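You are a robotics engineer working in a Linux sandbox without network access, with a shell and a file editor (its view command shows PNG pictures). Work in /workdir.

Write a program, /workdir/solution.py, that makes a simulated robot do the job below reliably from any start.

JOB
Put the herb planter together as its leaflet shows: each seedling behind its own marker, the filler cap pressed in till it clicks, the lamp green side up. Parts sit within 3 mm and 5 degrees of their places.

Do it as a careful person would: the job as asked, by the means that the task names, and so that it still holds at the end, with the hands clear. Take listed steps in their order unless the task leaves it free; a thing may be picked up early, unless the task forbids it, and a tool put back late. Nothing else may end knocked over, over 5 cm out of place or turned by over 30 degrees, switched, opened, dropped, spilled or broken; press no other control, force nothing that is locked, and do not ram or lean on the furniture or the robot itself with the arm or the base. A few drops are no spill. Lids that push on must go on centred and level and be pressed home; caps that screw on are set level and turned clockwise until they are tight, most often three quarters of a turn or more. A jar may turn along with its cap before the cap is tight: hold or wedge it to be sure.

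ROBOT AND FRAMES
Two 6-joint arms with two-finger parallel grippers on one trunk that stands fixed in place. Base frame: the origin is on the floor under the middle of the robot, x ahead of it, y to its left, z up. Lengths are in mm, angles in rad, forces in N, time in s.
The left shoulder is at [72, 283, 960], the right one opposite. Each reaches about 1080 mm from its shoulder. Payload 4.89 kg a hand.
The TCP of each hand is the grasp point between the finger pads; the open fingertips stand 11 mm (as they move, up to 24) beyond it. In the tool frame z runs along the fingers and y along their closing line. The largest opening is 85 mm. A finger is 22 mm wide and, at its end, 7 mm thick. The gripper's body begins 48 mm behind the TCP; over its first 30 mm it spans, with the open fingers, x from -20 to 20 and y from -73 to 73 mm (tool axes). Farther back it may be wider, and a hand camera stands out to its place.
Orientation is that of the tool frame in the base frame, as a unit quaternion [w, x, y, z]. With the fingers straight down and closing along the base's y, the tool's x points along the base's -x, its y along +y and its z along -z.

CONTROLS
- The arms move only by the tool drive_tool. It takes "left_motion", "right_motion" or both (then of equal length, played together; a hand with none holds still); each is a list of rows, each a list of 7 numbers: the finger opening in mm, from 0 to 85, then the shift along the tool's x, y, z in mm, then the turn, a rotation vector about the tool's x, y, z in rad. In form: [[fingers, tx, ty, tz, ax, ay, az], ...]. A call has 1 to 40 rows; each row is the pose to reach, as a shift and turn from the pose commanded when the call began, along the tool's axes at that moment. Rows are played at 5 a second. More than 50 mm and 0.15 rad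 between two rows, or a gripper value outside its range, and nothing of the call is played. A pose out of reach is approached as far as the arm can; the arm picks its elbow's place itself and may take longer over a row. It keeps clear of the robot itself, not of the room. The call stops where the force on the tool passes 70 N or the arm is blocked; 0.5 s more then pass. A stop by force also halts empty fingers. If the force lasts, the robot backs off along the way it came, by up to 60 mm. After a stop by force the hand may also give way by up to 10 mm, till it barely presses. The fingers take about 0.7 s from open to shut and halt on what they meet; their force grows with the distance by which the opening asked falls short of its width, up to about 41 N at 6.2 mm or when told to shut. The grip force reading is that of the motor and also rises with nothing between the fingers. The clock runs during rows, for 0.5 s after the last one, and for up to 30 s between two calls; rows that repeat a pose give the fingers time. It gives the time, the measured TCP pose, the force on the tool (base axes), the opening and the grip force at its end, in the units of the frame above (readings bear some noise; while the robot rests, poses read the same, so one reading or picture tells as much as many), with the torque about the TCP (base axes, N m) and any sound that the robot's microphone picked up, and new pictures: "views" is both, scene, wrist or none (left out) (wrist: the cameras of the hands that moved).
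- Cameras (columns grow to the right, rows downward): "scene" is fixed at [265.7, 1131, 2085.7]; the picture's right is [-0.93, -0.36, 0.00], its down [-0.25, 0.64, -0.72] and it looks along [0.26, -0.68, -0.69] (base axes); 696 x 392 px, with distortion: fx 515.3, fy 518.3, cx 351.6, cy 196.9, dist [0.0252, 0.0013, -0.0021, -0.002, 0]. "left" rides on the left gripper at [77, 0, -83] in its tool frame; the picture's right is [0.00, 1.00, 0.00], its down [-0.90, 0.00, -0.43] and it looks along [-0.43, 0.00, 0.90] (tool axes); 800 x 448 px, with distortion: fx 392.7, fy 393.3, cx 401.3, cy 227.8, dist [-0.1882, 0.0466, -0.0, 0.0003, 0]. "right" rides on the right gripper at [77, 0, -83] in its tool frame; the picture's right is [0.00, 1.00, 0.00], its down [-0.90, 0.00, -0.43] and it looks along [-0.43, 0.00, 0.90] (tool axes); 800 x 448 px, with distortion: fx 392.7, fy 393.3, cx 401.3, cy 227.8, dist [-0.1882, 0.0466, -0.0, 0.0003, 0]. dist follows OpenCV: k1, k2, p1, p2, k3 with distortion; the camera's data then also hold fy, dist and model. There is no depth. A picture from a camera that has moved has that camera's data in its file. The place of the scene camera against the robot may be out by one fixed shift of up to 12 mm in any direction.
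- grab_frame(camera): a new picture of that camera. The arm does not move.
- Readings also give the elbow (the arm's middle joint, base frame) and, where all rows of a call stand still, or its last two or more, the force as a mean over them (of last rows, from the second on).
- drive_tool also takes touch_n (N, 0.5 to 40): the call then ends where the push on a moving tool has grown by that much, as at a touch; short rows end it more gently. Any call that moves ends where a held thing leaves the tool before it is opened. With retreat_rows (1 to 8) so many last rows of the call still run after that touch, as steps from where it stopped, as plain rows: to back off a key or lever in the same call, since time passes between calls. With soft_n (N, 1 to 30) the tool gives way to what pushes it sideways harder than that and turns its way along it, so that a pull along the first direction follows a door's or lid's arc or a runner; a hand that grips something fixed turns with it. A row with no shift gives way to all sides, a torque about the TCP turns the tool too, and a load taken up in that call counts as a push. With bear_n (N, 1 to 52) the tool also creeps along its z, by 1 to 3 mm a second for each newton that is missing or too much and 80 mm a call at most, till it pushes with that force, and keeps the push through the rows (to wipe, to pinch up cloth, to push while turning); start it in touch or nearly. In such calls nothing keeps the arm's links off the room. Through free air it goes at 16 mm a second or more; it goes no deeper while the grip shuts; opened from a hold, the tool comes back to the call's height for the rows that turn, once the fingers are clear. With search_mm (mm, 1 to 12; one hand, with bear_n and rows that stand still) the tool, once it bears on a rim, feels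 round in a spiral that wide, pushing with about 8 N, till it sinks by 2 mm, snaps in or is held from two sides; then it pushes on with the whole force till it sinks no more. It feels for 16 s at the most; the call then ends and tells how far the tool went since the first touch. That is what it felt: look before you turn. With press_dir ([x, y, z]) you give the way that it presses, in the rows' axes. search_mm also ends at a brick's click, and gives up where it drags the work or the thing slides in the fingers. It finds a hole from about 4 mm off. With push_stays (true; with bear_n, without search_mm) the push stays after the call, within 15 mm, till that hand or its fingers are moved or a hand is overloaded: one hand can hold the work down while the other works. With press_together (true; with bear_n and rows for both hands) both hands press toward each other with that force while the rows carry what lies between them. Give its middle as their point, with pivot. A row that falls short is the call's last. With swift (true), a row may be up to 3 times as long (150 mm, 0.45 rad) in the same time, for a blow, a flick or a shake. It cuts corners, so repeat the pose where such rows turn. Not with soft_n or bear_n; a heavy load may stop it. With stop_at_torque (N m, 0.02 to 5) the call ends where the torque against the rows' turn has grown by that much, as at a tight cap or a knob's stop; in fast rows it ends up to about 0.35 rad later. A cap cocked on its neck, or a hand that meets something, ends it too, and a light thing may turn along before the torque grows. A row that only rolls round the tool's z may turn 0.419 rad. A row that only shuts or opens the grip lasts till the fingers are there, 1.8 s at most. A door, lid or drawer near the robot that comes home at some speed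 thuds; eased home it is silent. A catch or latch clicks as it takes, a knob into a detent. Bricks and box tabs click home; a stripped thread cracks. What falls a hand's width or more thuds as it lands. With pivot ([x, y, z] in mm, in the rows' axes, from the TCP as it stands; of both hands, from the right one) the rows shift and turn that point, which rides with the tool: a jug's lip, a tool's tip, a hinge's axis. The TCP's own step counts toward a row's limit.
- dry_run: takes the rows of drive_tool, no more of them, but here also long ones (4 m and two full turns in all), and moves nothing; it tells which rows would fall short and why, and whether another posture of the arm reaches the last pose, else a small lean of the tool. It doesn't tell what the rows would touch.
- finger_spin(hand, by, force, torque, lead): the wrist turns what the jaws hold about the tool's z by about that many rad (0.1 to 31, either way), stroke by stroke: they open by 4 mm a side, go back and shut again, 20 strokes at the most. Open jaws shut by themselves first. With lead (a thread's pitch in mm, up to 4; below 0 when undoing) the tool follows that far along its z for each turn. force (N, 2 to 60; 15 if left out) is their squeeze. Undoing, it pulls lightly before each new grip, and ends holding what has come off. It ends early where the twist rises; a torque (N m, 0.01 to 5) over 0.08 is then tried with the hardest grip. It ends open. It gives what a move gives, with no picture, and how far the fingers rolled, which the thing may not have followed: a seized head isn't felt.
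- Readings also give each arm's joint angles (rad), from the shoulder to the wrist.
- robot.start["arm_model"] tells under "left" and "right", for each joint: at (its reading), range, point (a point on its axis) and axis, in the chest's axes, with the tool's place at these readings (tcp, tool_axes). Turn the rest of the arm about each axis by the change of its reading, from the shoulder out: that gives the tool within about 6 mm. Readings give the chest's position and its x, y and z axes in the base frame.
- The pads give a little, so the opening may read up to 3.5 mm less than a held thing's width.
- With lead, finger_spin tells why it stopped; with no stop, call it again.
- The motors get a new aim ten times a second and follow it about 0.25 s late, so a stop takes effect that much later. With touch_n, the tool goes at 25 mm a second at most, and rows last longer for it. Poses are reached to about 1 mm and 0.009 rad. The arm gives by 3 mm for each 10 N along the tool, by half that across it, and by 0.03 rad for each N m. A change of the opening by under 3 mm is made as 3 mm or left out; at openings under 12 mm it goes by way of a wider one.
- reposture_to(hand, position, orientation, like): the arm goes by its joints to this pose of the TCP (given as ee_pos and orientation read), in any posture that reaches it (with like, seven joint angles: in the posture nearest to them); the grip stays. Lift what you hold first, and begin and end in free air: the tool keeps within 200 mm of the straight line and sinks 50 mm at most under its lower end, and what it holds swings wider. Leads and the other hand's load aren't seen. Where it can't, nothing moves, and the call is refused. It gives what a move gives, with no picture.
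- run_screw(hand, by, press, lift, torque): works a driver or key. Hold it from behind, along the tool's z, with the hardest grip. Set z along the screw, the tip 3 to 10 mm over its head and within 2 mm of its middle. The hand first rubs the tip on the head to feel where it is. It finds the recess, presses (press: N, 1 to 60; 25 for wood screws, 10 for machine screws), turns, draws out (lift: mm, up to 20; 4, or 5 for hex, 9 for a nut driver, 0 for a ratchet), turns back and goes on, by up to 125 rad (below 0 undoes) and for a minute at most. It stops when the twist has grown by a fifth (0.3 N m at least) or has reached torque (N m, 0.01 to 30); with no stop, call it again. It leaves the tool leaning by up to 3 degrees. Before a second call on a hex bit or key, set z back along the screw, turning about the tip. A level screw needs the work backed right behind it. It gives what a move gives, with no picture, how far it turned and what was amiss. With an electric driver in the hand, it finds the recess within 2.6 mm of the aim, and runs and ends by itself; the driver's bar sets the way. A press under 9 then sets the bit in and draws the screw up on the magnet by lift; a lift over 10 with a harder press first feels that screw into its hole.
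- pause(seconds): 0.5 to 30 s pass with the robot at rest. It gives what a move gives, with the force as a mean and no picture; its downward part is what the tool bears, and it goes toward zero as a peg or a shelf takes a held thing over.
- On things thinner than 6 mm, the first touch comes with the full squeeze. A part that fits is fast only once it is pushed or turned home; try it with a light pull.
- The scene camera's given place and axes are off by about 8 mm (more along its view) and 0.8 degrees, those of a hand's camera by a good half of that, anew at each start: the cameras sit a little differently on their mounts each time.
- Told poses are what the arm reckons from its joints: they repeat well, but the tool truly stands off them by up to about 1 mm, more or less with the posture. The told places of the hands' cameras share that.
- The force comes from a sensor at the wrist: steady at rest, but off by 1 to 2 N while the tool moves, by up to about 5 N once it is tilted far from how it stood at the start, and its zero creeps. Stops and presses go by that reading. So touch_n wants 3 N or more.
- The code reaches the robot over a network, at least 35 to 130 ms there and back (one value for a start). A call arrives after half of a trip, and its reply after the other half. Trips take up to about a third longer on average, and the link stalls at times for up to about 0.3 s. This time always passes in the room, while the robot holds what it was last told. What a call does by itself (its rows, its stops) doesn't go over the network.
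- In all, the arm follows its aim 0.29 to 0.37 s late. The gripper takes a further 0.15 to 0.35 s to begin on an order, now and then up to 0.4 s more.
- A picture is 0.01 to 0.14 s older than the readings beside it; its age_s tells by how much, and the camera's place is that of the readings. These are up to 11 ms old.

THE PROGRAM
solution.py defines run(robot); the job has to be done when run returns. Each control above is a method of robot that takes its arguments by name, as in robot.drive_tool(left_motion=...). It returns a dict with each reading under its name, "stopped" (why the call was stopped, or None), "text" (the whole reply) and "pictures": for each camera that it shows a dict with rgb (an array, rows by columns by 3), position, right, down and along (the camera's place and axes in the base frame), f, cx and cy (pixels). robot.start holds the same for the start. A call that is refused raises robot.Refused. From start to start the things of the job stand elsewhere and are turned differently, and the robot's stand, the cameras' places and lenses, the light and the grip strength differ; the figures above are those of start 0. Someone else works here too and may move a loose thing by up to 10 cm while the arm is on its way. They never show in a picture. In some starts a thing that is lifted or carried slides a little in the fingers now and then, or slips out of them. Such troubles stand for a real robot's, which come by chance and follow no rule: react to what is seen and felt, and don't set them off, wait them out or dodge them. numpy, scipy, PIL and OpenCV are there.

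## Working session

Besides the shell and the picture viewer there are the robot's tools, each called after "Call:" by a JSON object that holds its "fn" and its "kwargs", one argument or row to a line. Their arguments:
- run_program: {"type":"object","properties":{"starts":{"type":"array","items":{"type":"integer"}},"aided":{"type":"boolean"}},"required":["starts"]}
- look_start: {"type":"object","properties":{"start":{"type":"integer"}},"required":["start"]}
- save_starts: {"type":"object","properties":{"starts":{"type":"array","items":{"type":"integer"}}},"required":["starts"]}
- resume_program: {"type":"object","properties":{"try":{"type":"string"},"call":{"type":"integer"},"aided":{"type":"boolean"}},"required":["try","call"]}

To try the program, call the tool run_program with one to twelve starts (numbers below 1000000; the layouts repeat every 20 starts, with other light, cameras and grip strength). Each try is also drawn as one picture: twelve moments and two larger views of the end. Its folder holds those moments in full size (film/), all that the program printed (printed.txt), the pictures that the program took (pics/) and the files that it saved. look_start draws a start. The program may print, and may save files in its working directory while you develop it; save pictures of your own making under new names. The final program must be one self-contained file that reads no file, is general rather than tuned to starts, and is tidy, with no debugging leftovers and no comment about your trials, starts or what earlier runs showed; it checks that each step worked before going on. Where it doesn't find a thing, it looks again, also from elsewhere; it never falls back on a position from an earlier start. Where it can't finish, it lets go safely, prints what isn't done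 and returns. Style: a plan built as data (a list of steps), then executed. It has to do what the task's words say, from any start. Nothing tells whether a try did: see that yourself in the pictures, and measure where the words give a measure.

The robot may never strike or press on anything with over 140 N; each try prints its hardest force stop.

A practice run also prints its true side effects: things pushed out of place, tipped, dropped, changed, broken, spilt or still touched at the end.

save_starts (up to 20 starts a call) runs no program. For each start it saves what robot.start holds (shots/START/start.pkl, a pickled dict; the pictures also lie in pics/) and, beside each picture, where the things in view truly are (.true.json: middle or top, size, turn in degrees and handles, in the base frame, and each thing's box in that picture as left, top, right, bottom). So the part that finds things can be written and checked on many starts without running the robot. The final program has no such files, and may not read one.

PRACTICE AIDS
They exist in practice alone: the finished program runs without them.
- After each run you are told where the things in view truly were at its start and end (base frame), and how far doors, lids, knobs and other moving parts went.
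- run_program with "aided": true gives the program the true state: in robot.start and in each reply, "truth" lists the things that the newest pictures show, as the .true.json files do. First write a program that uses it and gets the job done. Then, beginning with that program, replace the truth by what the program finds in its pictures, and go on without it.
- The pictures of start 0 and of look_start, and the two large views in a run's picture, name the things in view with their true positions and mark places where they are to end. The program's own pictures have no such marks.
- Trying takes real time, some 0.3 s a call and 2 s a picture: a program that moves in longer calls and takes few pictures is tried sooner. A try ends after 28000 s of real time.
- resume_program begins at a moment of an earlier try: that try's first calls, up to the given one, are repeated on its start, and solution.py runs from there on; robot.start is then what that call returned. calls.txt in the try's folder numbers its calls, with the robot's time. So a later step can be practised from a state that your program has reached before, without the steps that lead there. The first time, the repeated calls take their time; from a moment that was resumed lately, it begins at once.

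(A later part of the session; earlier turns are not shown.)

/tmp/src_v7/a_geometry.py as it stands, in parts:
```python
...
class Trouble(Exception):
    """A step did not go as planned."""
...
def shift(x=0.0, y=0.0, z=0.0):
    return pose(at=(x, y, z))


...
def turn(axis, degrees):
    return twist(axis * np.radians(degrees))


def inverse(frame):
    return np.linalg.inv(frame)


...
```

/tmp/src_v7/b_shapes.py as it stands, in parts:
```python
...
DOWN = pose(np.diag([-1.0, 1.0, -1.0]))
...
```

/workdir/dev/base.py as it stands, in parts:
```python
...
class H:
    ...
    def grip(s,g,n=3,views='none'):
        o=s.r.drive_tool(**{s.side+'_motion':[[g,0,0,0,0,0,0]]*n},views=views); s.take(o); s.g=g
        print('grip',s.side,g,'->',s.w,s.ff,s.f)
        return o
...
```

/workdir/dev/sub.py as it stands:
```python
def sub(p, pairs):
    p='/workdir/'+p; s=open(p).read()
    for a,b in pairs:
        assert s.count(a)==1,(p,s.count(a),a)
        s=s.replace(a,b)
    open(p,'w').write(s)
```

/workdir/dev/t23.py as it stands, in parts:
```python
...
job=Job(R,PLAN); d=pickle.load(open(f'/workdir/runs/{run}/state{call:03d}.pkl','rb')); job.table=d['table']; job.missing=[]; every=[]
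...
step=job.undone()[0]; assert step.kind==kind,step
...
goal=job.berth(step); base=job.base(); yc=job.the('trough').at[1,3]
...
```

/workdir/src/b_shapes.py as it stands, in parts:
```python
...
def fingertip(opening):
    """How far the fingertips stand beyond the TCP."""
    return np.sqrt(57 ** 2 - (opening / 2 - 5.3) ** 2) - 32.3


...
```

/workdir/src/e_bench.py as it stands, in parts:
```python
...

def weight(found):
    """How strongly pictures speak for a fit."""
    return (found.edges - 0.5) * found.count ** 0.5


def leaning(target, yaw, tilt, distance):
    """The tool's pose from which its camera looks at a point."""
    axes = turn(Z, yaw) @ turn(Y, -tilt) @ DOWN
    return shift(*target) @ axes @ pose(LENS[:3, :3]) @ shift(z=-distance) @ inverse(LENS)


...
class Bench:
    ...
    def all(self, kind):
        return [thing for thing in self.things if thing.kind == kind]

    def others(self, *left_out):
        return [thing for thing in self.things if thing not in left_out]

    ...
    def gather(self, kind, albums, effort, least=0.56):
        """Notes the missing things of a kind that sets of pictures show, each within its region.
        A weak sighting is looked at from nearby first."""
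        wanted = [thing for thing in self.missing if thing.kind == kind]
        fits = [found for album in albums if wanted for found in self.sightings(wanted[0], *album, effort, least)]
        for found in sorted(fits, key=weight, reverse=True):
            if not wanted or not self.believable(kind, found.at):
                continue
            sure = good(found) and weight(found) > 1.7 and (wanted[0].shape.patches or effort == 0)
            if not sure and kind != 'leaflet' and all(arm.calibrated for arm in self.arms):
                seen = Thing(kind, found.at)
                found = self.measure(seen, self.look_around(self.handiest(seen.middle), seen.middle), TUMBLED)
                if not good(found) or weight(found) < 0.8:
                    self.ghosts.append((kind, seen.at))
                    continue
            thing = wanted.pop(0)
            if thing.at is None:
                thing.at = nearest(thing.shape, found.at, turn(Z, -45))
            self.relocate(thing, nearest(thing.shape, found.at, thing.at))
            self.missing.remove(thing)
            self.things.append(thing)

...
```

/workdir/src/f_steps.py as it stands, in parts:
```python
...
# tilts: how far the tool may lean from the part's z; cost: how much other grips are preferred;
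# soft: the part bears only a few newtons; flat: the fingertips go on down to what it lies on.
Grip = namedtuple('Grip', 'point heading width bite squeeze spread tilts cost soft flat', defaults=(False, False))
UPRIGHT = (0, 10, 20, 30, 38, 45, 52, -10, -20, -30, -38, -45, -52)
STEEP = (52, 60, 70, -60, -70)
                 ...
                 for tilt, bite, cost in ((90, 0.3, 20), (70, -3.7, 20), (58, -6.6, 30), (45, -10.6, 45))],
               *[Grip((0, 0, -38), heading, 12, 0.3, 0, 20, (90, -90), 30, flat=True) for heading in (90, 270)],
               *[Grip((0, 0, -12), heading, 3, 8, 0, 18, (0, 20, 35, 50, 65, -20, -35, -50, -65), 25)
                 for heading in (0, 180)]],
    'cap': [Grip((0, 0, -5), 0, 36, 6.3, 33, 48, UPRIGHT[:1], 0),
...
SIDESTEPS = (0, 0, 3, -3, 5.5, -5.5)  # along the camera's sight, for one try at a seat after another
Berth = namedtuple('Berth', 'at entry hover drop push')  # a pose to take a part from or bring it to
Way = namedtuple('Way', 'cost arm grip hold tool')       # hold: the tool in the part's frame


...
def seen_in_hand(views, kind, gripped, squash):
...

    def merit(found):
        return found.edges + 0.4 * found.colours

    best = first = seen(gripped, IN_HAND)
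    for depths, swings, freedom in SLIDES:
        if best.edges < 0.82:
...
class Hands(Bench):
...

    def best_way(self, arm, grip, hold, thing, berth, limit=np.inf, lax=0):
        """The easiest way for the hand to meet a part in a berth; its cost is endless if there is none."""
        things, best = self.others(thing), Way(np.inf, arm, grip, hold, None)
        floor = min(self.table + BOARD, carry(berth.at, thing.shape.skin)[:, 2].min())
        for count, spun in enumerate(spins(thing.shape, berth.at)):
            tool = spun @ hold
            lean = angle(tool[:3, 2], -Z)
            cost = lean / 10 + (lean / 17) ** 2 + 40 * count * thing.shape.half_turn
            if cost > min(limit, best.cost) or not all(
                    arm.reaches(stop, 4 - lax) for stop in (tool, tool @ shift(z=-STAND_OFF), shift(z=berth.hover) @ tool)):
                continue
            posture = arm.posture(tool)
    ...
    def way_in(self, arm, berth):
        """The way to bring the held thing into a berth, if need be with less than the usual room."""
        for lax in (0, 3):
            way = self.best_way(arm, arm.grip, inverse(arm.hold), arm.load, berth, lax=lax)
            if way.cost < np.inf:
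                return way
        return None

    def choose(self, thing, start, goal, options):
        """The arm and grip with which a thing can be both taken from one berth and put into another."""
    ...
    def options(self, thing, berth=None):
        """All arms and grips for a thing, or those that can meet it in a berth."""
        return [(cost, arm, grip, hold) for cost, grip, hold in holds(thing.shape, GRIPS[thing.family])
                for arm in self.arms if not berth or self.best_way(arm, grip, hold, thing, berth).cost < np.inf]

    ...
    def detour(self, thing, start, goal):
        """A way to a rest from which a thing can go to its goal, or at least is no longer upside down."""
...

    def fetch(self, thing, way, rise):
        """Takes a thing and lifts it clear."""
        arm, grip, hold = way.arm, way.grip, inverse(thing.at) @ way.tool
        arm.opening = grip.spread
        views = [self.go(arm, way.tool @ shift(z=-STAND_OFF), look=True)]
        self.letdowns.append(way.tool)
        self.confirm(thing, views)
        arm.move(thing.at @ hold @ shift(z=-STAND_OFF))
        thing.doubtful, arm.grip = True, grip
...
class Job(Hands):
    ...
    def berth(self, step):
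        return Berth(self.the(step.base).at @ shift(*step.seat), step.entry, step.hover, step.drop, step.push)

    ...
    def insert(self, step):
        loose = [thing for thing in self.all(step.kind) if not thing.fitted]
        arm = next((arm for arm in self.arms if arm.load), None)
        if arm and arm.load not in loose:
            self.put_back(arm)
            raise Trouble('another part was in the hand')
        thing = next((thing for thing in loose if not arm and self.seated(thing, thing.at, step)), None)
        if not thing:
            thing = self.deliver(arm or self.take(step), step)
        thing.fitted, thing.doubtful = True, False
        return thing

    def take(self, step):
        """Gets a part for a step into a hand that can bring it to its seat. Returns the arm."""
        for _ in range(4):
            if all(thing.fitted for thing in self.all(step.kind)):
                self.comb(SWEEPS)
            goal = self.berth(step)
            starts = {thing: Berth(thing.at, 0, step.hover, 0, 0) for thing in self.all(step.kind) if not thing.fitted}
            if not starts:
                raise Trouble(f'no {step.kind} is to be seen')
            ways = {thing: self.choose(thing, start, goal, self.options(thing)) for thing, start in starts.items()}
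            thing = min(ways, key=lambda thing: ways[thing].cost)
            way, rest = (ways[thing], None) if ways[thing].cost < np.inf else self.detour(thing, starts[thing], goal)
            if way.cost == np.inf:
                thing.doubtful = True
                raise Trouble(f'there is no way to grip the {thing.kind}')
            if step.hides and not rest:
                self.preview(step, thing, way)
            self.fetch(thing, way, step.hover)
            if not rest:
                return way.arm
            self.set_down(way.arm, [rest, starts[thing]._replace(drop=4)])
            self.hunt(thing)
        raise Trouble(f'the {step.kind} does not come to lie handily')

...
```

```bash
cd /workdir; cat build.sh; cat dev/hooks.py; cat dev/mocks.sh; cat dev/t22.py dev/t23.py; ls dev
```

```text
#!/bin/bash
# [X="python lines"] build.sh [RUN CALL]  dev build, optionally resuming from a saved state
cd /workdir; cat src/*.py dev/hooks.py > solution.py
if [ -n "$1" ]; then echo "RESUME = ($2, '$(base64 -w0 runs/$1/state$(printf %03d $2).pkl)')" >> solution.py; fi
echo "$X" >> solution.py
python -c "import ast;ast.parse(open('solution.py').read())"

# ======== dev hooks
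import pickle, time, base64, builtins, traceback
np.set_printoptions(precision=2, suppress=True, linewidth=200)
_trace = open(globals().get('TRACE', 'trace.txt'), 'w'); _t0 = time.process_time()
_SAVE = not globals().get('MOCK')
_views = []; _state = {'calls': 0, 't': 0}
def trace(*a):
    builtins.print('%6.1f %4.0f' % (time.process_time() - _t0, _state['t']), *a, file=_trace); _trace.flush()
def print(*a):
    trace('PRINT', *a); builtins.print(*a)
_vi = View.__init__
def _view_init(self, picture, arm):
    _vi(self, picture, arm); self.n = len(_views); _views.append(1)
    if _SAVE:
        picture = dict(picture); picture['rgb'] = cv2.imencode('.png', np.ascontiguousarray(picture['rgb']))[1]
        rec = dict(picture=picture, side=arm.side, at=arm.at, width=arm.width, mount=arm.mount, balance=arm.balance, truth=_state.get('last'),
                   things=[(t.kind, t.at) for t in _state['bench'].things], load=(arm.load.kind, arm.hold) if arm.load else None)
        pickle.dump(rec, open('view%03d.pkl' % self.n, 'wb'))
    trace('view', self.n, arm.side, arm.at[:3, 3], 'call', _state['calls'])
View.__init__ = _view_init
_fit = fit; _fits = []
def fit(views, kind, guess, freedom, things=(), reach=3.0, frame=None, calibrate=False):
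    f = _fit(views, kind, guess, freedom, things, reach, frame, calibrate)
    _fits.append(dict(views=[v.n for v in views], kind=kind, guess=guess, freedom=freedom, things=[(t.kind, t.at) for t in things], reach=reach, frame=frame, at=f.at, mount=views[0].arm.mount))
    if (good(f) or not _state.get('searching')) and freedom not in [s[2] for s in SLIDES]:
        trace('  fit#%d' % (len(_fits) - 1), kind, [v.n for v in views], f.at[:3, 3], 'd', f.at[:3, 3] - guess[:3, 3], np.degrees(rotvec(f.at @ inverse(guess))), 'e%.2f c%.2f n%d' % (f.edges, f.colours, f.count), 'HAND' * (freedom == IN_HAND))
    return f
class _Stop(Exception): pass
class _Spy:
    def __init__(self, robot): self._r = robot; self.start = robot.start; self.Refused = robot.Refused
    def __getattr__(self, name):
        f = getattr(self._r, name)
        def call(**kw):
            key = 'left_motion' if 'left_motion' in kw else 'right_motion'
            dropping = name == 'drive_tool' and _state.get('drop') is not None and len(kw[key]) > 8
            if dropping:
                k = max(1, int(_state.pop('drop') * len(kw[key]))); kw[key] = [list(r) for r in kw[key][:k + 3]]
                for r in kw[key][k:]: r[0] = _state['wide']
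            if _state['t'] - _state.setdefault('t0', self.start.get('time_s', 0)) > globals().get('LIMIT', 1e9): raise _Stop
            o = f(**kw)
            if dropping:
                o['stopped'] = 'stopped: the held thing left the tool (dev)'; trace('DROPPED at', o[key[:-6] + 'ee_pos'])
            _state['calls'] += 1; _state['t'] = o.get('time_s', _state['t'])
            if 'truth' in o: _state['last'] = o['truth']
            extra = {k: v for k, v in o.items() if not k.startswith(('left_', 'right_', 'chest', 'stopped in')) and k not in ('pictures', 'truth', 'text', 'time_s') and 'joints allow' not in k and v is not None}
            opts = {k: v for k, v in kw.items() if 'motion' not in k and k not in ('views', 'press_dir')}
            side = 'left' if 'left_motion' in kw else 'right'
            if name == 'drive_tool' and (extra or opts or np.allclose(np.array(kw[side + '_motion'])[:, 1:], 0, atol=1e-6)):
                trace('  call', _state['calls'], side, opts, o[side + '_ee_pos'], 'F', o[side + '_contact_force'], 'w', kw[side + '_motion'][0][0], o[side + '_grip_width'], o[side + '_finger_force'],
                      {k: 'TOUCH' if touched(str(v)) else str(v)[:260] for k, v in extra.items()} or '')
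            return o
        return call
_run = run
def run(robot):
    try:
        _run(_Spy(robot))
    except _Stop:
        print('dev stop')
    except Exception:
        trace(traceback.format_exc()); raise
    finally:
        trace('end')
        if _SAVE: pickle.dump(_fits, open('fits.pkl', 'wb'))
def _wrap(cls, name, before=None, after=None):
    old = getattr(cls, name)
    def new(self, *a, **k):
        if before: before(self, *a, **k)
        out = old(self, *a, **k)
        if after: after(out, self, *a, **k)
        return out
    setattr(cls, name, new)
def _off(out, self, poses, *a, **k):
    last = poses[-1]
    if not out and 'bear_n' not in k and (apart(last, self.at) > 2 or turned(last, self.at) > 0.9):
        trace('  OFF call', _state['calls'], self.side, 'aim', last[:3, 3], 'off', self.at[:3, 3] - last[:3, 3], np.degrees(rotvec(self.at @ inverse(last))))
_wrap(Arm, 'drive', after=_off)
_wrap(Bench, 'sightings', lambda *a: _state.update(searching=True), lambda out, self, thing, views, region, effort, least: (_state.update(searching=False), effort > 1 and trace('  searched', thing.kind, effort, len(out))))
_wrap(Bench, 'calibrate', after=lambda out, self, arm, kind: trace('CAL', arm.side, self.all(kind)[0].at[:3, 3], 'mount', arm.mount[:3, 3], np.degrees(rotvec(arm.mount))))
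_wrap(Bench, 'lose', lambda self, thing: trace('LOSE', thing.kind, thing.at[:3, 3]))
_wrap(Job, 'hunt', lambda self, thing: trace('HUNT', thing.kind, thing.at[:3, 3]), lambda out, self, thing: trace('HUNTED', thing.kind, thing.at[:3, 3], thing.at[:3, 2], [t.kind for t in self.missing]))
def _slid(out, self, arm, views):
    if arm.gripped is not _state['gripped']:
        m = arm.gripped @ inverse(_state['gripped']); trace('  SLIDE', arm.load.kind, carry(m, (0, 0, 12)) - (0, 0, 12), np.degrees(rotvec(m)))
_wrap(Hands, 'look_at_load', lambda self, arm, views: _state.update(gripped=arm.gripped), _slid)
_wrap(Hands, 'put_back', lambda self, arm: trace('PUTBACK', arm.load.kind))
_wrap(Hands, 'detour', after=lambda out, self, thing, *a: trace('DETOUR', thing.kind, out[0].cost, out[1] and (out[1].at[:3, 3], out[1].at[:3, 2])))
_wrap(Hands, 'fetch', lambda self, thing, way, rise: trace('FETCH', thing.kind, thing.at[:3, 3], way.arm.side, 'cost %.1f' % way.cost, way.grip[:4], 'tilt %.0f' % angle(way.tool[:3, 2], -thing.at[:3, 2]), 'slack %.0f roll %.0f' % way.arm.posture(way.tool)[:2]))
_wrap(Hands, 'lower', after=lambda out, self, arm, goal, berth, early: trace('LOWERED', arm.load.kind, 'left %.1f early %.1f' % (out, early), 'side', (arm.at - goal)[:2, 3], 'tool', goal[:3, 2], 'roll %.0f' % arm.posture(goal).roll))
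def _dump(job):
    arms = [dict(mount=a.mount, balance=a.balance, calibrated=a.calibrated, opening=a.opening, aim=a.aim, sounds=a.sounds) for a in job.arms]
    every = job.things + job.missing
    things = [({k: v for k, v in vars(t).items() if k != 'shape'}, t in job.things) for t in every]
    done = {s.title: every.index(t) if t else None for s, t in job.done.items()}
    pickle.dump(dict(arms=arms, things=things, table=job.table, region=job.region, done=done), open('state%03d.pkl' % _state['calls'], 'wb'))
def _step(self, step):
    if _SAVE and not any(a.load or a.grip for a in self.arms): _dump(self)
    trace('STATE', _state['calls'], step.title)
    if globals().get('STOP', '#') in step.title: raise _Stop
_wrap(Job, 'carry_out', _step)
def _arm_drop(self, arm, step):
    if 'rng' not in _state:
        _state['rng'] = np.random.default_rng(int(abs(arm.robot.start['left_ee_pos'][0]) * 10) + globals().get('SEED', 0)); _state['seen'] = set()
        _state['drops'] = {**globals().get('DROPS', {}), **{str(_state['rng'].choice(group)): 'any' for group in globals().get('PICK', [])}}; trace('DROPS', _state['drops'])
    drops = _state['drops']
    if step in _state['seen']: return
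    _state['seen'].add(step)
    spec = next((v for k, v in drops.items() if k in step.title), None)
    if spec is not None:
        _state['drop'], _state['wide'] = _state['rng'].uniform(0.05, 0.95) if spec == 'any' else spec, min(85.0, arm.width + 12.0)
_wrap(Job, 'line_up', _arm_drop)
_NAMES = {'planter trough': 'trough', 'water-level float': 'float', 'planter deck': 'deck', 'net cup': 'cup', 'lamp post': 'post', 'grow lamp': 'lamp', 'filler cap': 'cap'}
def _truth(out, self, thing):
    for t in _state.get('last') or []:
        if _NAMES.get(t['name'], t['name']) == thing.kind: trace('  TRUTH', thing.kind, t['centre'], 'tilt', t.get('tilt'), 'yaw', t.get('yaw'), 'mine', thing.middle, '%.0f' % angle(thing.at[:3, 2], Z))
_wrap(Job, 'hunt', after=_truth)
def _init(out, self, *a):
    _state['bench'] = self
    if 'RESUME' not in globals(): return
    _state['calls'], blob = RESUME
    d = pickle.loads(base64.b64decode(blob)); self.table = d['table']; self.region = d.get('region', WORKSPACE)
    for arm, v in zip(self.arms, d['arms']): vars(arm).update(v)
    every, self.missing = [], []
    for v, known in d['things']:
        t = Thing(v['kind']); vars(t).update(v); every.append(t); (self.things if known else self.missing).append(t)
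    self.done = {s: None if d['done'][s.title] is None else every[d['done'][s.title]] for s in PLAN if s.title in d['done']}
_wrap(Job, '__init__', after=_init)
#!/bin/bash
# mocks.sh "args" "args" ...
export OMP_NUM_THREADS=1 OPENBLAS_NUM_THREADS=1
printf '%s\n' "$@" | xargs -P2 -I{} sh -c 'python /workdir/dev/mock.py {} 2>&1 | grep -v "planter is done" | uniq -c | cut -c1-220 | tail -${N:-12}'
"""t22.py RUN kind views... : search efforts on saved views, with time and peak memory"""
import lib, resource
from lib import *
cv2.setNumThreads(1); sys.lean=1
run,kind=sys.argv[1:3]; efforts=[int(c) for c in sys.argv[3]]; ns=[int(a) for a in sys.argv[4:]]
views=[view_of(run,n) for n in ns]
rec=views[-1].rec
for v in views: v.arm.calibrated=True; v.arm.mount=view_of(run,ns[-1]).arm.mount; v.rec=None
b=Bench.__new__(Bench); b.arms=[]; b.table=750.; b.region=WORKSPACE; b.ghosts=[]; b.missing=[]
b.things=[Thing(*t) for t in rec['things']]
lost=[t for t in b.things if t.kind==kind]
import os
spot=np.array(eval(os.environ['SPOT'])) if 'SPOT' in os.environ else None
if spot is not None and lost: lost=[min(lost,key=lambda t:np.linalg.norm(t.middle[:2]-spot))]; b.things.remove(lost[0])
thing=Thing(kind,lost[0].at if lost else None)
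region=WORKSPACE if spot is None else spot+[[-170],[170]]
for effort in efforts:
    t=time.process_time(); fits=b.sightings(thing,views,region,effort,0.56)
    print('effort',effort,'%.1f s'%(time.process_time()-t),'rss %d MB'%(resource.getrusage(0).ru_maxrss/1024))
    for f in sorted(fits,key=weight,reverse=True)[:4]: print('   ',Thing(kind,f.at).middle,f.at[:3,2],f.at[:3,1],'e%.2f c%.2f n%d'%f[1:4])
"""t23.py RUN STATE kind n [seed]: can a part that was dropped along its way be gripped?"""
import lib, os
from lib import *
cv2.setNumThreads(1)
run,call,kind,n=sys.argv[1],int(sys.argv[2]),sys.argv[3],int(sys.argv[4]); rng=np.random.default_rng(int((sys.argv[5:] or [0])[0]))
class R:
    start={f'{s}_{k}':v for s in ('left','right') for k,v in dict(orientation=[0,0,1,0],ee_pos=[500,500,1100],grip_width=85,finger_force=0).items()}
job=Job(R,PLAN); d=pickle.load(open(f'/workdir/runs/{run}/state{call:03d}.pkl','rb')); job.table=d['table']; job.missing=[]; every=[]
for v,known in d['things']:
    t=Thing(v['kind']); vars(t).update(v); every.append(t); known and job.things.append(t)
job.done={s:None if d['done'][s.title] is None else every[d['done'][s.title]] for s in PLAN if s.title in d['done']}
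step=job.undone()[0]; assert step.kind==kind,step
thing=next(t for t in job.all(kind) if not t.fitted); home=thing.at; job.things+=job.holder(thing); thing.home=thing.stand=home
goal=job.berth(step); base=job.base(); yc=job.the('trough').at[1,3]
def surface(xy):
    if abs(xy[0]-790)<60 and abs(xy[1]-yc)<150: return base.at[2,3] if base.kind=='deck' else 755
    return job.table+8*bool(635<xy[0]<885 and 175<xy[1]-yc<405 or 630<xy[0]<950 and -450<xy[1]-yc<-170)
leans=eval(os.environ['LEAN']) if 'LEAN' in os.environ else [turn(X,thing.shape.lies[0])]
for k in range(n):
    while True:
        xy=home[:2,3]+rng.uniform(0,1.1)*(goal.at-home)[:2,3]+rng.normal(0,35,2)
        at=shift(*xy,surface(xy))@thing.shape.resting(leans[k%len(leans)],rng.uniform(0,360)); skin=carry(at,thing.shape.skin)
        body=skin[carry(inverse(at),skin)[:,2]<1]
        if body[:,0].min()>600 and max(surface(p) for p in body)<=surface(xy) and all(o.distance(body+0.5*Z,10,opaque=True).min()>0 for o in job.others(thing)): break
    thing.at=at; t=time.process_time(); start=Berth(at,0,step.hover,0,0)
    way,rest=job.plan_for(thing,step) if hasattr(job,'plan_for') else (job.choose(thing,start,goal,job.options(thing)),None)
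    if way.cost==np.inf and not hasattr(job,'plan_for'): way,rest=job.detour(thing,start,goal)
    print(k,thing.middle.round()-[0,yc.round(),0],at[:3,2].round(2),'NONE' if way.cost==np.inf else f'{way.arm.side} {way.cost:.0f} {way.grip[:4]} tilt {angle(way.tool[:3,2],-at[:3,2]):.0f} lean {angle(way.tool[:3,2],-Z):.0f}',rest and f'via {rest.at[:3,3].round()} {rest.at[2,2]:.1f}','%.0f s'%(time.process_time()-t),flush=True)
base.py
crop.py
e1.py
e10.py
e2.py
e2b.py
e3.py
e4.py
e5.py
e6.py
e7.py
e8.py
e9.py
fit0.py
hooks.py
lib.py
mock.py
mocks.sh
mounts.pkl
mounts2.pkl
mounts3.pkl
pinch.py
refine.py
refit.py
sf.py
sub.py
sv.py
t1.py
t10.py
t11.py
t12.py
t13.py
t14.py
t15.py
t16.py
t17.py
t18.py
t19.py
t2.py
t20.py
t21.py
t22.py
t23.py
t3.py
t4.py
t5.py
t6.py
t7.py
t8.py
t9.py
```

```bash
cd /workdir; cat dev/lib.py; (OMP_NUM_THREADS=1 python dev/t23.py 043_start312 181 'sage marker' 16 0 > /tmp/a.txt 2>&1 &  OMP_NUM_THREADS=1 python dev/t23.py 043_start312 219 'mint marker' 16 1 > /tmp/b.txt 2>&1; wait); cat /tmp/a.txt /tmp/b.txt
```

```text
import glob, pickle, time, sys
_src=''.join(open(f).read() for f in sorted(glob.glob('/workdir/src/*.py')))
exec(compile(_src,'src','exec'),globals())
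STARTS=(0,4,5,7,8,10,11,12,14,17,18,19)
class FakeArm:
    def __init__(s,side):
        s.side=side; s.width=85; s.camera_offset=np.zeros(3); s.mount=np.eye(4); s.balance=np.ones(3,np.float32); s.load=None
def load(s):
    L=pickle.load(open(f'/workdir/runs/006_start{s}/log.pkl','rb'))
    arms={k:FakeArm(k) for k in ('left','right')}
    views=[]
    offs={'left':[],'right':[]}
    for o in L:
        side=list(o['pictures'])[0]; a=arms[side]; a.width=o[side+'_grip_width']; a.at=shift(*o[side+'_ee_pos'])
        v=View(o['pictures'][side],a); views.append(v)
    truth={}
    for o in L:
        for t in o['truth']: truth[(t['name'],tuple(t['centre']))]=t
    return arms,views,list(truth.values())
NAMES={'planter trough':'trough','water-level float':'float','planter deck':'deck','net cup':'cup','lamp post':'post','grow lamp':'lamp','filler cap':'cap'}
def true_pose(t):
    k=NAMES.get(t['name'],t['name'])
    if k not in SHAPES: return k,None
    top=t['foot_top_z'][1]
    if 'seedling' in k: top=t['foot_top_z'][0]+68
    return k,shift(t['centre'][0],t['centre'][1],top)@turn(Z,t['yaw'])
def draw(view,items,img=None,scale=1):
    im=(view.rgb[:,:,::-1].copy() if img is None else img)
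    if scale!=1 and img is None: im=cv2.resize(im,None,fx=scale,fy=scale,interpolation=cv2.INTER_CUBIC)
    for shape,at,col in items:
        p=placed_edges(view,shape,at)[0]; it=Thing.__new__(Thing); it.shape=shape; it.at=at
        p=p[view.shows(p,[it])]
        for u in (view.project(p)+0.5)*scale-0.5: cv2.circle(im,(int(round(u[0]*16)),int(round(u[1]*16))),12,col,-1,cv2.LINE_AA,4)
    return im
np.set_printoptions(precision=2,suppress=True,linewidth=200)
def view_of(run,n,mount=None,arms={}):
    r=pickle.load(open(f'/workdir/runs/{run}/view{n:03d}.pkl','rb'))
    if r['picture']['rgb'].ndim<3: r['picture']['rgb']=cv2.imdecode(r['picture']['rgb'],1)
    a=arms.setdefault((run,r['side']),FakeArm(r['side'])); a.at=r['at']; a.width=r['width']; a.mount=r['mount'] if mount is None else mount; a.balance=r['balance']
    a.load,a.hold=(Thing(r['load'][0]),r['load'][1]) if r['load'] else (None,None)
    v=View(r['picture'],a); v.rec=r; v.n=n
    if not getattr(sys,'lean',0): v.rgb=np.clip(v.smooth,0,255).astype(np.uint8)
    return v
def fits_of(run): return pickle.load(open(f'/workdir/runs/{run}/fits.pkl','rb'))
def label(im,t):
    cv2.putText(im,str(t),(6,22),0,0.7,(0,0,0),4); cv2.putText(im,str(t),(6,22),0,0.7,(0,255,255),2); return im
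def sheet(ims,cols,path):
    while len(ims)%cols: ims.append(np.zeros_like(ims[0]))
    cv2.imwrite('/workdir/v/'+path,np.vstack([np.hstack(ims[i:i+cols]) for i in range(0,len(ims),cols)]))
0 [724. 181. 760.] [ 0.1  -0.99  0.  ] NONE None 3 s
1 [755. 148. 837.] [-0.99  0.13  0.  ] right 106 ((0, 0, -15), 90, 38, -3.7) tilt 70 lean 20 None 1 s
2 [739.  45. 837.] [ 0.89 -0.45  0.  ] right 149 ((0, 0, -38), 90, 12, 0.3) tilt 90 lean 0 via [641. -50. 752.] 0.0 7 s
3 [726. 328. 760.] [-0.8  0.6  0. ] left 105 ((0, 0, -15), 90, 38, -3.7) tilt 70 lean 20 None 0 s
4 [706. 325. 760.] [0.93 0.37 0.  ] left 108 ((0, 0, -15), 90, 38, -3.7) tilt 70 lean 20 None 0 s
5 [711. 234. 760.] [0.78 0.63 0.  ] left 153 ((0, 0, -38), 90, 12, 0.3) tilt 90 lean 0 via [641. -50. 752.] 0.0 7 s
6 [729. 346. 760.] [ 1.   -0.07  0.  ] left 150 ((0, 0, -38), 270, 12, 0.3) tilt 90 lean 0 via [644. -62. 752.] 0.0 5 s
7 [692. 321. 760.] [-0.36 -0.93  0.  ] left 101 ((0, 0, -15), 90, 38, -3.7) tilt 70 lean 20 None 1 s
8 [731.  58. 837.] [-0.17 -0.99  0.  ] right 123 ((0, 0, -15), 270, 38, -10.6) tilt 45 lean 45 None 0 s
9 [686. 148. 752.] [0.97 0.24 0.  ] left 150 ((0, 0, -38), 90, 12, 0.3) tilt 90 lean 0 via [641. -50. 752.] 0.0 10 s
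10 [703. 327. 760.] [ 0.27 -0.96  0.  ] NONE None 3 s
11 [731.  33. 837.] [ 0.06 -1.    0.  ] NONE None 3 s
12 [746.  32. 837.] [0.99 0.12 0.  ] left 150 ((0, 0, -38), 90, 12, 0.3) tilt 90 lean 0 via [641. -50. 752.] 0.0 7 s
13 [703. 126. 752.] [-0.11 -0.99  0.  ] NONE None 3 s
14 [658. 137. 752.] [-0.89  0.46  0.  ] right 101 ((0, 0, -15), 270, 38, -3.7) tilt 70 lean 20 None 1 s
15 [752.  82. 837.] [-0.04 -1.    0.  ] NONE None 3 s
0 [813. 128. 838.] [-0.32 -0.95  0.  ] left 143 ((0, 0, -15), 90, 38, 0.3) tilt 90 lean 0 via [644. -38. 752.] 0.0 7 s
1 [805. 269. 760.] [1.   0.08 0.  ] left 100 ((0, 0, -15), 90, 38, -3.7) tilt 70 lean 20 None 0 s
2 [ 681. -104.  752.] [0.99 0.17 0.  ] right 137 ((0, 0, -15), 270, 38, 0.3) tilt 90 lean 0 via [ 659. -141.  752.] 0.0 11 s
3 [732. -48. 838.] [-0.84 -0.54  0.  ] left 99 ((0, 0, -15), 90, 38, -3.7) tilt 70 lean 20 None 1 s
4 [835. 323. 760.] [-0.86 -0.51  0.  ] left 121 ((0, 0, -15), 90, 38, -10.6) tilt 45 lean 45 None 0 s
5 [756. -56. 838.] [-0.61 -0.79  0.  ] right 108 ((0, 0, -15), 90, 38, -6.6) tilt 58 lean 32 None 1 s
6 [698. -81. 752.] [-0.85  0.53  0.  ] right 101 ((0, 0, -15), 90, 38, -3.7) tilt 70 lean 20 None 1 s
7 [845. 308. 760.] [0.71 0.71 0.  ] left 145 ((0, 0, -38), 270, 12, 0.3) tilt 90 lean 0 via [857. 237. 760.] 0.0 9 s
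8 [817. 240. 760.] [0.61 0.79 0.  ] left 102 ((0, 0, -15), 90, 38, -3.7) tilt 70 lean 20 None 0 s
9 [808. 124. 838.] [-0.52  0.86  0.  ] left 106 ((0, 0, -15), 90, 38, -3.7) tilt 70 lean 20 None 1 s
10 [ 704. -126.  752.] [0.32 0.95 0.  ] NONE None 3 s
11 [761. 142. 838.] [0.98 0.21 0.  ] NONE None 3 s
12 [837. 126. 838.] [-0.04  1.    0.  ] left 101 ((0, 0, -15), 270, 38, -3.7) tilt 70 lean 20 None 0 s
13 [747. -21. 838.] [-0.16  0.99  0.  ] NONE None 3 s
14 [773. 319. 760.] [0.96 0.28 0.  ] NONE None 3 s
15 [ 762. -115.  838.] [-0.71  0.71  0.  ] right 112 ((0, 0, -15), 90, 38, -6.6) tilt 58 lean 32 None 1 s
```

```bash
cd /workdir; grep -l . runs/*/printed.txt | while read f; do r=$(basename $(dirname $f)); t=runs/$r/trace.txt; d=$(grep -c DROPPED $t 2>/dev/null); if [ "${d:-0}" = 0 ]; then grep -h -i -E "left the|slid|slip" $f | cut -c1-130 | sed "s/^/$r: /" ; fi; done | tail -80
```

```text
014_start19: deck onto the trough the right arm was stopped on its way: stopped in row 11 (right hand): the held thing left the tool; the comma
017_start19: deck onto the trough the right arm was stopped on its way: stopped in row 6 (right hand): the held thing left the tool; the comman
019_start15: net cup for the sage the left arm was stopped on its way: stopped in row 3 (left hand): the held thing left the tool; the commande
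019_start6: dill seedling the left arm was stopped: stopped in row 8 (left hand): the held thing left the tool; the commanded pose is now the 
021_start100: net cup for the sage: the cup has slid in the fingers
021_start101: net cup for the dill: the left arm was stopped in row 32 (left hand): the held thing left the tool; the commanded pose is now the 
021_start101: net cup for the dill: the cup has left the left hand
021_start102: sage seedling: the sage seedling has slid in the fingers
021_start102: dill seedling: the dill seedling has slid in the fingers
021_start102: mint seedling: the mint seedling has left the left hand
021_start103: sage seedling: the sage seedling has slid in the fingers
021_start103: sage seedling: the sage seedling has left the left hand
021_start103: sage seedling: the sage seedling has left the left hand
021_start104: dill seedling: the dill seedling has slid in the fingers
021_start104: dill seedling: the dill seedling has left the left hand
021_start111: net cup for the dill: the left arm was stopped in row 20 (left hand): the held thing left the tool; the commanded pose is now the 
021_start111: net cup for the dill: the cup has left the left hand
021_start111: sage seedling: the sage seedling has left the left hand
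021_start111: sage seedling: the sage seedling has left the left hand
021_start111: sage seedling: the sage seedling has left the left hand
021_start111: sage seedling: the sage seedling has left the left hand
021_start111: sage seedling: the sage seedling has slid in the fingers
021_start111: sage seedling: the sage seedling has slid in the fingers
021_start119: net cup for the mint: the cup has slid in the fingers
021_start119: sage seedling: the sage seedling has slid in the fingers
021_start119: sage seedling: the sage seedling has left the left hand
021_start119: sage seedling: the sage seedling has left the left hand
022_start100: deck onto the trough: the right arm was stopped in row 23 (right hand): the held thing left the tool; the commanded pose is now th
022_start100: deck onto the trough: the deck has left the right hand
022_start100: dill marker: the dill marker has slid in the fingers
029_start201: net cup for the sage: the cup has left the left hand
029_start201: net cup for the sage: the cup has left the left hand
029_start216: deck onto the trough: the deck has slid in the fingers
030_start216: mint seedling: the left arm was stopped in row 4 (left hand): the held thing left the tool; the commanded pose is now the measured
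030_start216: mint marker: the mint marker has slid in the fingers
042_start201: deck onto the trough: the deck has slid in the fingers
043_start307: sage marker: the left arm was stopped in row 14 (left hand): the held thing left the tool; the commanded pose is now the measured 
043_start307: sage marker: the sage marker has left the left hand
```

```bash
cd /workdir; (OMP_NUM_THREADS=1 python dev/t23.py 043_start312 131 'dill seedling' 14 0 > /tmp/a.txt 2>&1 &  OMP_NUM_THREADS=1 python dev/t23.py 043_start312 70 'cup' 14 1 > /tmp/b.txt 2>&1; wait); cat /tmp/a.txt /tmp/b.txt
```

```text
0 [738.  60. 852.] [ 0.02 -1.    0.09] right 30 ((0, 0, -8), 0, 35, 7) tilt 45 lean 40 None 2 s
1 [695. 124. 767.] [-0.44 -0.89  0.09] left 36 ((0, 0, -8), 0, 35, 7) tilt 30 lean 55 None 2 s
2 [731.  80. 852.] [-0.99  0.11  0.09] right 30 ((0, 0, -8), 0, 35, 7) tilt 45 lean 40 None 5 s
3 [810. 112. 852.] [0.99 0.15 0.09] left 40 ((0, 0, -8), 0, 35, 7) tilt 70 lean 21 None 0 s
4 [753.  75. 852.] [0.61 0.79 0.09] NONE None 7 s
5 [764.  18. 852.] [-0.11 -0.99  0.09] right 42 ((0, 0, -8), 0, 35, 7) tilt 60 lean 29 None 1 s
6 [738. 146. 852.] [-0.73 -0.68  0.09] right 31 ((0, 0, -8), 0, 35, 7) tilt 38 lean 49 None 5 s
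7 [775. 103. 852.] [0.76 0.65 0.09] NONE None 7 s
8 [760. 146. 852.] [0.15 0.99 0.09] left 30 ((0, 0, -8), 0, 35, 7) tilt 45 lean 42 None 2 s
9 [793. 143. 852.] [0.76 0.65 0.09] left 37 ((0, 0, -8), 0, 35, 7) tilt 70 lean 15 None 1 s
10 [841. 114. 852.] [-0.51  0.86  0.09] left 32 ((0, 0, -8), 0, 35, 7) tilt 52 lean 33 None 2 s
11 [781. 133. 852.] [-0.51  0.85  0.09] left 33 ((0, 0, -8), 0, 35, 7) tilt 52 lean 33 None 3 s
12 [823. 149. 852.] [-0.51  0.86  0.09] right 54 ((0, 0, -8), 0, 35, 7) tilt 45 lean 76 None 1 s
13 [756.  51. 852.] [-0.46  0.88  0.09] right 32 ((0, 0, -8), 0, 35, 7) tilt 52 lean 33 None 3 s
0 [799. 287. 782.] [0.53 0.82 0.22] left 28 ((0, 0, -5), 0, 56, 15) tilt 52 lean 25 None 1 s
1 [768. 369. 782.] [0.97 0.08 0.22] left 32 ((0, 0, -5), 0, 56, 15) tilt 52 lean 25 None 1 s
2 [788. 127. 859.] [-0.12 -0.97  0.22] right 46 ((0, 0, -5), 0, 56, 7) tilt 38 lean 41 None 3 s
3 [738. -33. 859.] [0.96 0.16 0.22] right 46 ((0, 0, -5), 0, 56, 7) tilt 60 lean 17 None 1 s
4 [786. 457. 774.] [-0.68  0.7   0.22] left 27 ((0, 0, -5), 0, 56, 15) tilt 38 lean 39 None 2 s
5 [777.  27. 859.] [-0.82 -0.52  0.22] left 27 ((0, 0, -5), 0, 56, 15) tilt 38 lean 39 None 5 s
6 [831.  57. 859.] [ 0.91 -0.35  0.22] right 53 ((0, 0, -5), 0, 56, 7) tilt 70 lean 16 None 1 s
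7 [781.  86. 859.] [-0.77 -0.6   0.22] left 29 ((0, 0, -5), 0, 56, 15) tilt 30 lean 47 None 6 s
8 [800. -19. 859.] [0.96 0.15 0.22] right 51 ((0, 0, -5), 0, 56, 7) tilt 70 lean 7 None 1 s
9 [813.  15. 859.] [-0.6  -0.77  0.22] right 27 ((0, 0, -5), 0, 56, 15) tilt 38 lean 39 None 4 s
10 [813. 258. 782.] [-0.86  0.45  0.22] left 60 ((0, 0, -5), 0, 56, 7) tilt 52 lean 37 None 1 s
11 [751.  -9. 859.] [-0.82  0.52  0.22] right 27 ((0, 0, -5), 0, 56, 15) tilt 38 lean 39 None 5 s
12 [800. 334. 782.] [0.59 0.77 0.22] left 26 ((0, 0, -5), 0, 56, 15) tilt 38 lean 39 None 1 s
13 [765. 499. 774.] [ 0.6  -0.77  0.22] left 27 ((0, 0, -5), 0, 56, 15) tilt 45 lean 32 None 1 s
```

```bash
cd /workdir; cp -r src /tmp/src_v8; PYTHONPATH=dev python3 - <<'E'
from sub import sub
sub('src/f_steps.py',[
("""# soft: the part bears only a few newtons; flat: the fingertips go on down to what it lies on.
Grip = namedtuple('Grip', 'point heading width bite squeeze spread tilts cost soft flat', defaults=(False, False))
""","""# soft: the part bears only a few newtons; flat: the fingertips go on down to what it lies on;
# roll: the tool's turn about the fingers after all that.
Grip = namedtuple('Grip', 'point heading width bite squeeze spread tilts cost soft flat roll',
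                  defaults=(False, False, 0))
"""),
("""               *[Grip((0, 0, -38), heading, 12, 0.3, 0, 20, (90, -90), 30, flat=True) for heading in (90, 270)],
""","""               *[Grip((0, 0, -38), heading, 12, 0.3, 0, 20, (90, -90), 30, flat=True) for heading in (90, 270)],
               *[Grip((0, 0, -25), heading, 50, 0.3, 0, 58, (90, -90), 35, flat=True, roll=90) for heading in (90, 270)],
"""),
("""Berth = namedtuple('Berth', 'at entry hover drop push')  # a pose to take a part from or bring it to
Way = namedtuple('Way', 'cost arm grip hold tool')       # hold: the tool in the part's frame
""","""# A pose to take a part from or bring it to; lax: how much of the usual room the hand may do without.
Berth = namedtuple('Berth', 'at entry hover drop push lax', defaults=(0,))
Way = namedtuple('Way', 'cost arm grip hold tool')  # hold: the tool in the part's frame
LAXITIES = (0, 3)
"""),
("""@ turn(Y, -tilt) @ DOWN
                    @ shift(z=grip.bite - fingertip(grip.width)))""","""@ turn(Y, -tilt) @ DOWN
                    @ turn(Z, grip.roll) @ shift(z=grip.bite - fingertip(grip.width)))"""),
("""berth, limit=np.inf, lax=0):""","""berth, limit=np.inf):"""),
("""        things, best = self.others(thing), Way(np.inf, arm, grip, hold, None)
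""","""        things, lax, best = self.others(thing), berth.lax, Way(np.inf, arm, grip, hold, None)
"""),
("""        for lax in (0, 3):
            way = self.best_way(arm, arm.grip, inverse(arm.hold), arm.load, berth, lax=lax)
""","""        for lax in LAXITIES:
            way = self.best_way(arm, arm.grip, inverse(arm.hold), arm.load, berth._replace(lax=lax))
"""),
("""    def fetch(self, thing, way, rise):""","""    def pick(self, things, goal):
        \"\"\"The thing that is the easiest to bring to a goal, the way to take it, and the rest
        at which it has to change grips, if any.\"\"\"
        for lax in LAXITIES:
            starts = {thing: Berth(thing.at, 0, goal.hover, 0, 0, lax) for thing in things}
            ways = {thing: self.choose(thing, start, goal, self.options(thing)) for thing, start in starts.items()}
            thing = min(ways, key=lambda thing: ways[thing].cost)
            way, rest = (ways[thing], None) if ways[thing].cost < np.inf else self.detour(thing, starts[thing], goal)
            if way.cost < np.inf:
                return thing, way, rest
        thing.doubtful = True
        raise Trouble(f'there is no way to grip the {thing.kind}')

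    def fetch(self, thing, way, rise):"""),
("""            starts = {thing: Berth(thing.at, 0, step.hover, 0, 0) for thing in self.all(step.kind) if not thing.fitted}
            if not starts:
                raise Trouble(f'no {step.kind} is to be seen')
            ways = {thing: self.choose(thing, start, goal, self.options(thing)) for thing, start in starts.items()}
            thing = min(ways, key=lambda thing: ways[thing].cost)
            way, rest = (ways[thing], None) if ways[thing].cost < np.inf else self.detour(thing, starts[thing], goal)
            if way.cost == np.inf:
                thing.doubtful = True
                raise Trouble(f'there is no way to grip the {thing.kind}')
""","""            loose = [thing for thing in self.all(step.kind) if not thing.fitted]
            if not loose:
                raise Trouble(f'no {step.kind} is to be seen')
            thing, way, rest = self.pick(loose, goal)
"""),
("""[rest, starts[thing]._replace(drop=4)])""","""[rest, Berth(thing.home, 0, step.hover, 4, 0)])"""),
])
sub('src/e_bench.py',[
("""        for found in sorted(fits, key=weight, reverse=True):""","""        for found in sorted(fits, key=lambda found: (merit(found) - 0.85) * found.count ** 0.5, reverse=True):"""),
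("""def weight(found):""","""def merit(found):
    return found.edges + 0.4 * found.colours


def weight(found):"""),
])
sub('src/f_steps.py',[("""    def merit(found):
        return found.edges + 0.4 * found.colours

""","")])
sub('dev/t23.py',[("""    way,rest=job.plan_for(thing,step) if hasattr(job,'plan_for') else (job.choose(thing,start,goal,job.options(thing)),None)
    if way.cost==np.inf and not hasattr(job,'plan_for'): way,rest=job.detour(thing,start,goal)
""","""    try: _,way,rest=job.pick([thing],goal)
    except Trouble: way,rest=Way(np.inf,0,0,0,0),None
""")])
E
(OMP_NUM_THREADS=1 python dev/t23.py 043_start312 181 'sage marker' 16 0 > /tmp/a.txt 2>&1 &  OMP_NUM_THREADS=1 python dev/t23.py 043_start312 219 'mint marker' 16 1 > /tmp/b.txt 2>&1; wait); cat /tmp/a.txt /tmp/b.txt
```

```text
0 [724. 181. 760.] [ 0.1  -0.99  0.  ] NONE None 7 s
1 [755. 148. 837.] [-0.99  0.13  0.  ] right 106 ((0, 0, -15), 90, 38, -3.7) tilt 70 lean 20 None 1 s
2 [739.  45. 837.] [ 0.89 -0.45  0.  ] right 149 ((0, 0, -38), 90, 12, 0.3) tilt 90 lean 0 via [641. -50. 752.] 0.0 7 s
3 [726. 328. 760.] [-0.8  0.6  0. ] left 105 ((0, 0, -15), 90, 38, -3.7) tilt 70 lean 20 None 0 s
4 [706. 325. 760.] [0.93 0.37 0.  ] left 108 ((0, 0, -15), 90, 38, -3.7) tilt 70 lean 20 None 0 s
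5 [711. 234. 760.] [0.78 0.63 0.  ] left 153 ((0, 0, -38), 90, 12, 0.3) tilt 90 lean 0 via [641. -50. 752.] 0.0 7 s
6 [729. 346. 760.] [ 1.   -0.07  0.  ] left 150 ((0, 0, -38), 270, 12, 0.3) tilt 90 lean 0 via [644. -62. 752.] 0.0 5 s
7 [692. 321. 760.] [-0.36 -0.93  0.  ] left 101 ((0, 0, -15), 90, 38, -3.7) tilt 70 lean 20 None 1 s
8 [731.  58. 837.] [-0.17 -0.99  0.  ] right 123 ((0, 0, -15), 270, 38, -10.6) tilt 45 lean 45 None 0 s
9 [686. 148. 752.] [0.97 0.24 0.  ] left 150 ((0, 0, -38), 90, 12, 0.3) tilt 90 lean 0 via [641. -50. 752.] 0.0 10 s
10 [703. 327. 760.] [ 0.27 -0.96  0.  ] left 106 ((0, 0, -15), 90, 38, -3.7) tilt 70 lean 20 None 4 s
11 [731.  33. 837.] [ 0.06 -1.    0.  ] right 152 ((0, 0, -25), 270, 50, 0.3) tilt 90 lean 0 via [653. -28. 752.] 0.0 7 s
12 [746.  32. 837.] [0.99 0.12 0.  ] left 150 ((0, 0, -38), 90, 12, 0.3) tilt 90 lean 0 via [641. -50. 752.] 0.0 7 s
13 [703. 126. 752.] [-0.11 -0.99  0.  ] NONE None 7 s
14 [658. 137. 752.] [-0.89  0.46  0.  ] right 101 ((0, 0, -15), 270, 38, -3.7) tilt 70 lean 20 None 1 s
15 [752.  82. 837.] [-0.04 -1.    0.  ] NONE None 7 s
0 [813. 128. 838.] [-0.32 -0.95  0.  ] left 143 ((0, 0, -15), 90, 38, 0.3) tilt 90 lean 0 via [644. -38. 752.] 0.0 7 s
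1 [805. 269. 760.] [1.   0.08 0.  ] left 100 ((0, 0, -15), 90, 38, -3.7) tilt 70 lean 20 None 0 s
2 [ 681. -104.  752.] [0.99 0.17 0.  ] right 137 ((0, 0, -15), 270, 38, 0.3) tilt 90 lean 0 via [ 659. -141.  752.] 0.0 12 s
3 [732. -48. 838.] [-0.84 -0.54  0.  ] left 99 ((0, 0, -15), 90, 38, -3.7) tilt 70 lean 20 None 1 s
4 [835. 323. 760.] [-0.86 -0.51  0.  ] left 121 ((0, 0, -15), 90, 38, -10.6) tilt 45 lean 45 None 0 s
5 [756. -56. 838.] [-0.61 -0.79  0.  ] right 108 ((0, 0, -15), 90, 38, -6.6) tilt 58 lean 32 None 1 s
6 [698. -81. 752.] [-0.85  0.53  0.  ] right 101 ((0, 0, -15), 90, 38, -3.7) tilt 70 lean 20 None 1 s
7 [845. 308. 760.] [0.71 0.71 0.  ] left 145 ((0, 0, -38), 270, 12, 0.3) tilt 90 lean 0 via [857. 237. 760.] 0.0 11 s
8 [817. 240. 760.] [0.61 0.79 0.  ] left 102 ((0, 0, -15), 90, 38, -3.7) tilt 70 lean 20 None 0 s
9 [808. 124. 838.] [-0.52  0.86  0.  ] left 106 ((0, 0, -15), 90, 38, -3.7) tilt 70 lean 20 None 1 s
10 [ 704. -126.  752.] [0.32 0.95 0.  ] NONE None 6 s
11 [761. 142. 838.] [0.98 0.21 0.  ] left 151 ((0, 0, -25), 270, 50, 0.3) tilt 90 lean 0 via [654. -29. 752.] 0.0 7 s
12 [837. 126. 838.] [-0.04  1.    0.  ] left 101 ((0, 0, -15), 270, 38, -3.7) tilt 70 lean 20 None 0 s
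13 [747. -21. 838.] [-0.16  0.99  0.  ] right 156 ((0, 0, -25), 270, 50, 0.3) tilt 90 lean 0 via [654. -29. 752.] 0.0 10 s
14 [773. 319. 760.] [0.96 0.28 0.  ] left 157 ((0, 0, -25), 270, 50, 0.3) tilt 90 lean 0 via [654. -29. 752.] 0.0 6 s
15 [ 762. -115.  838.] [-0.71  0.71  0.  ] right 112 ((0, 0, -15), 90, 38, -6.6) tilt 58 lean 32 None 1 s
```

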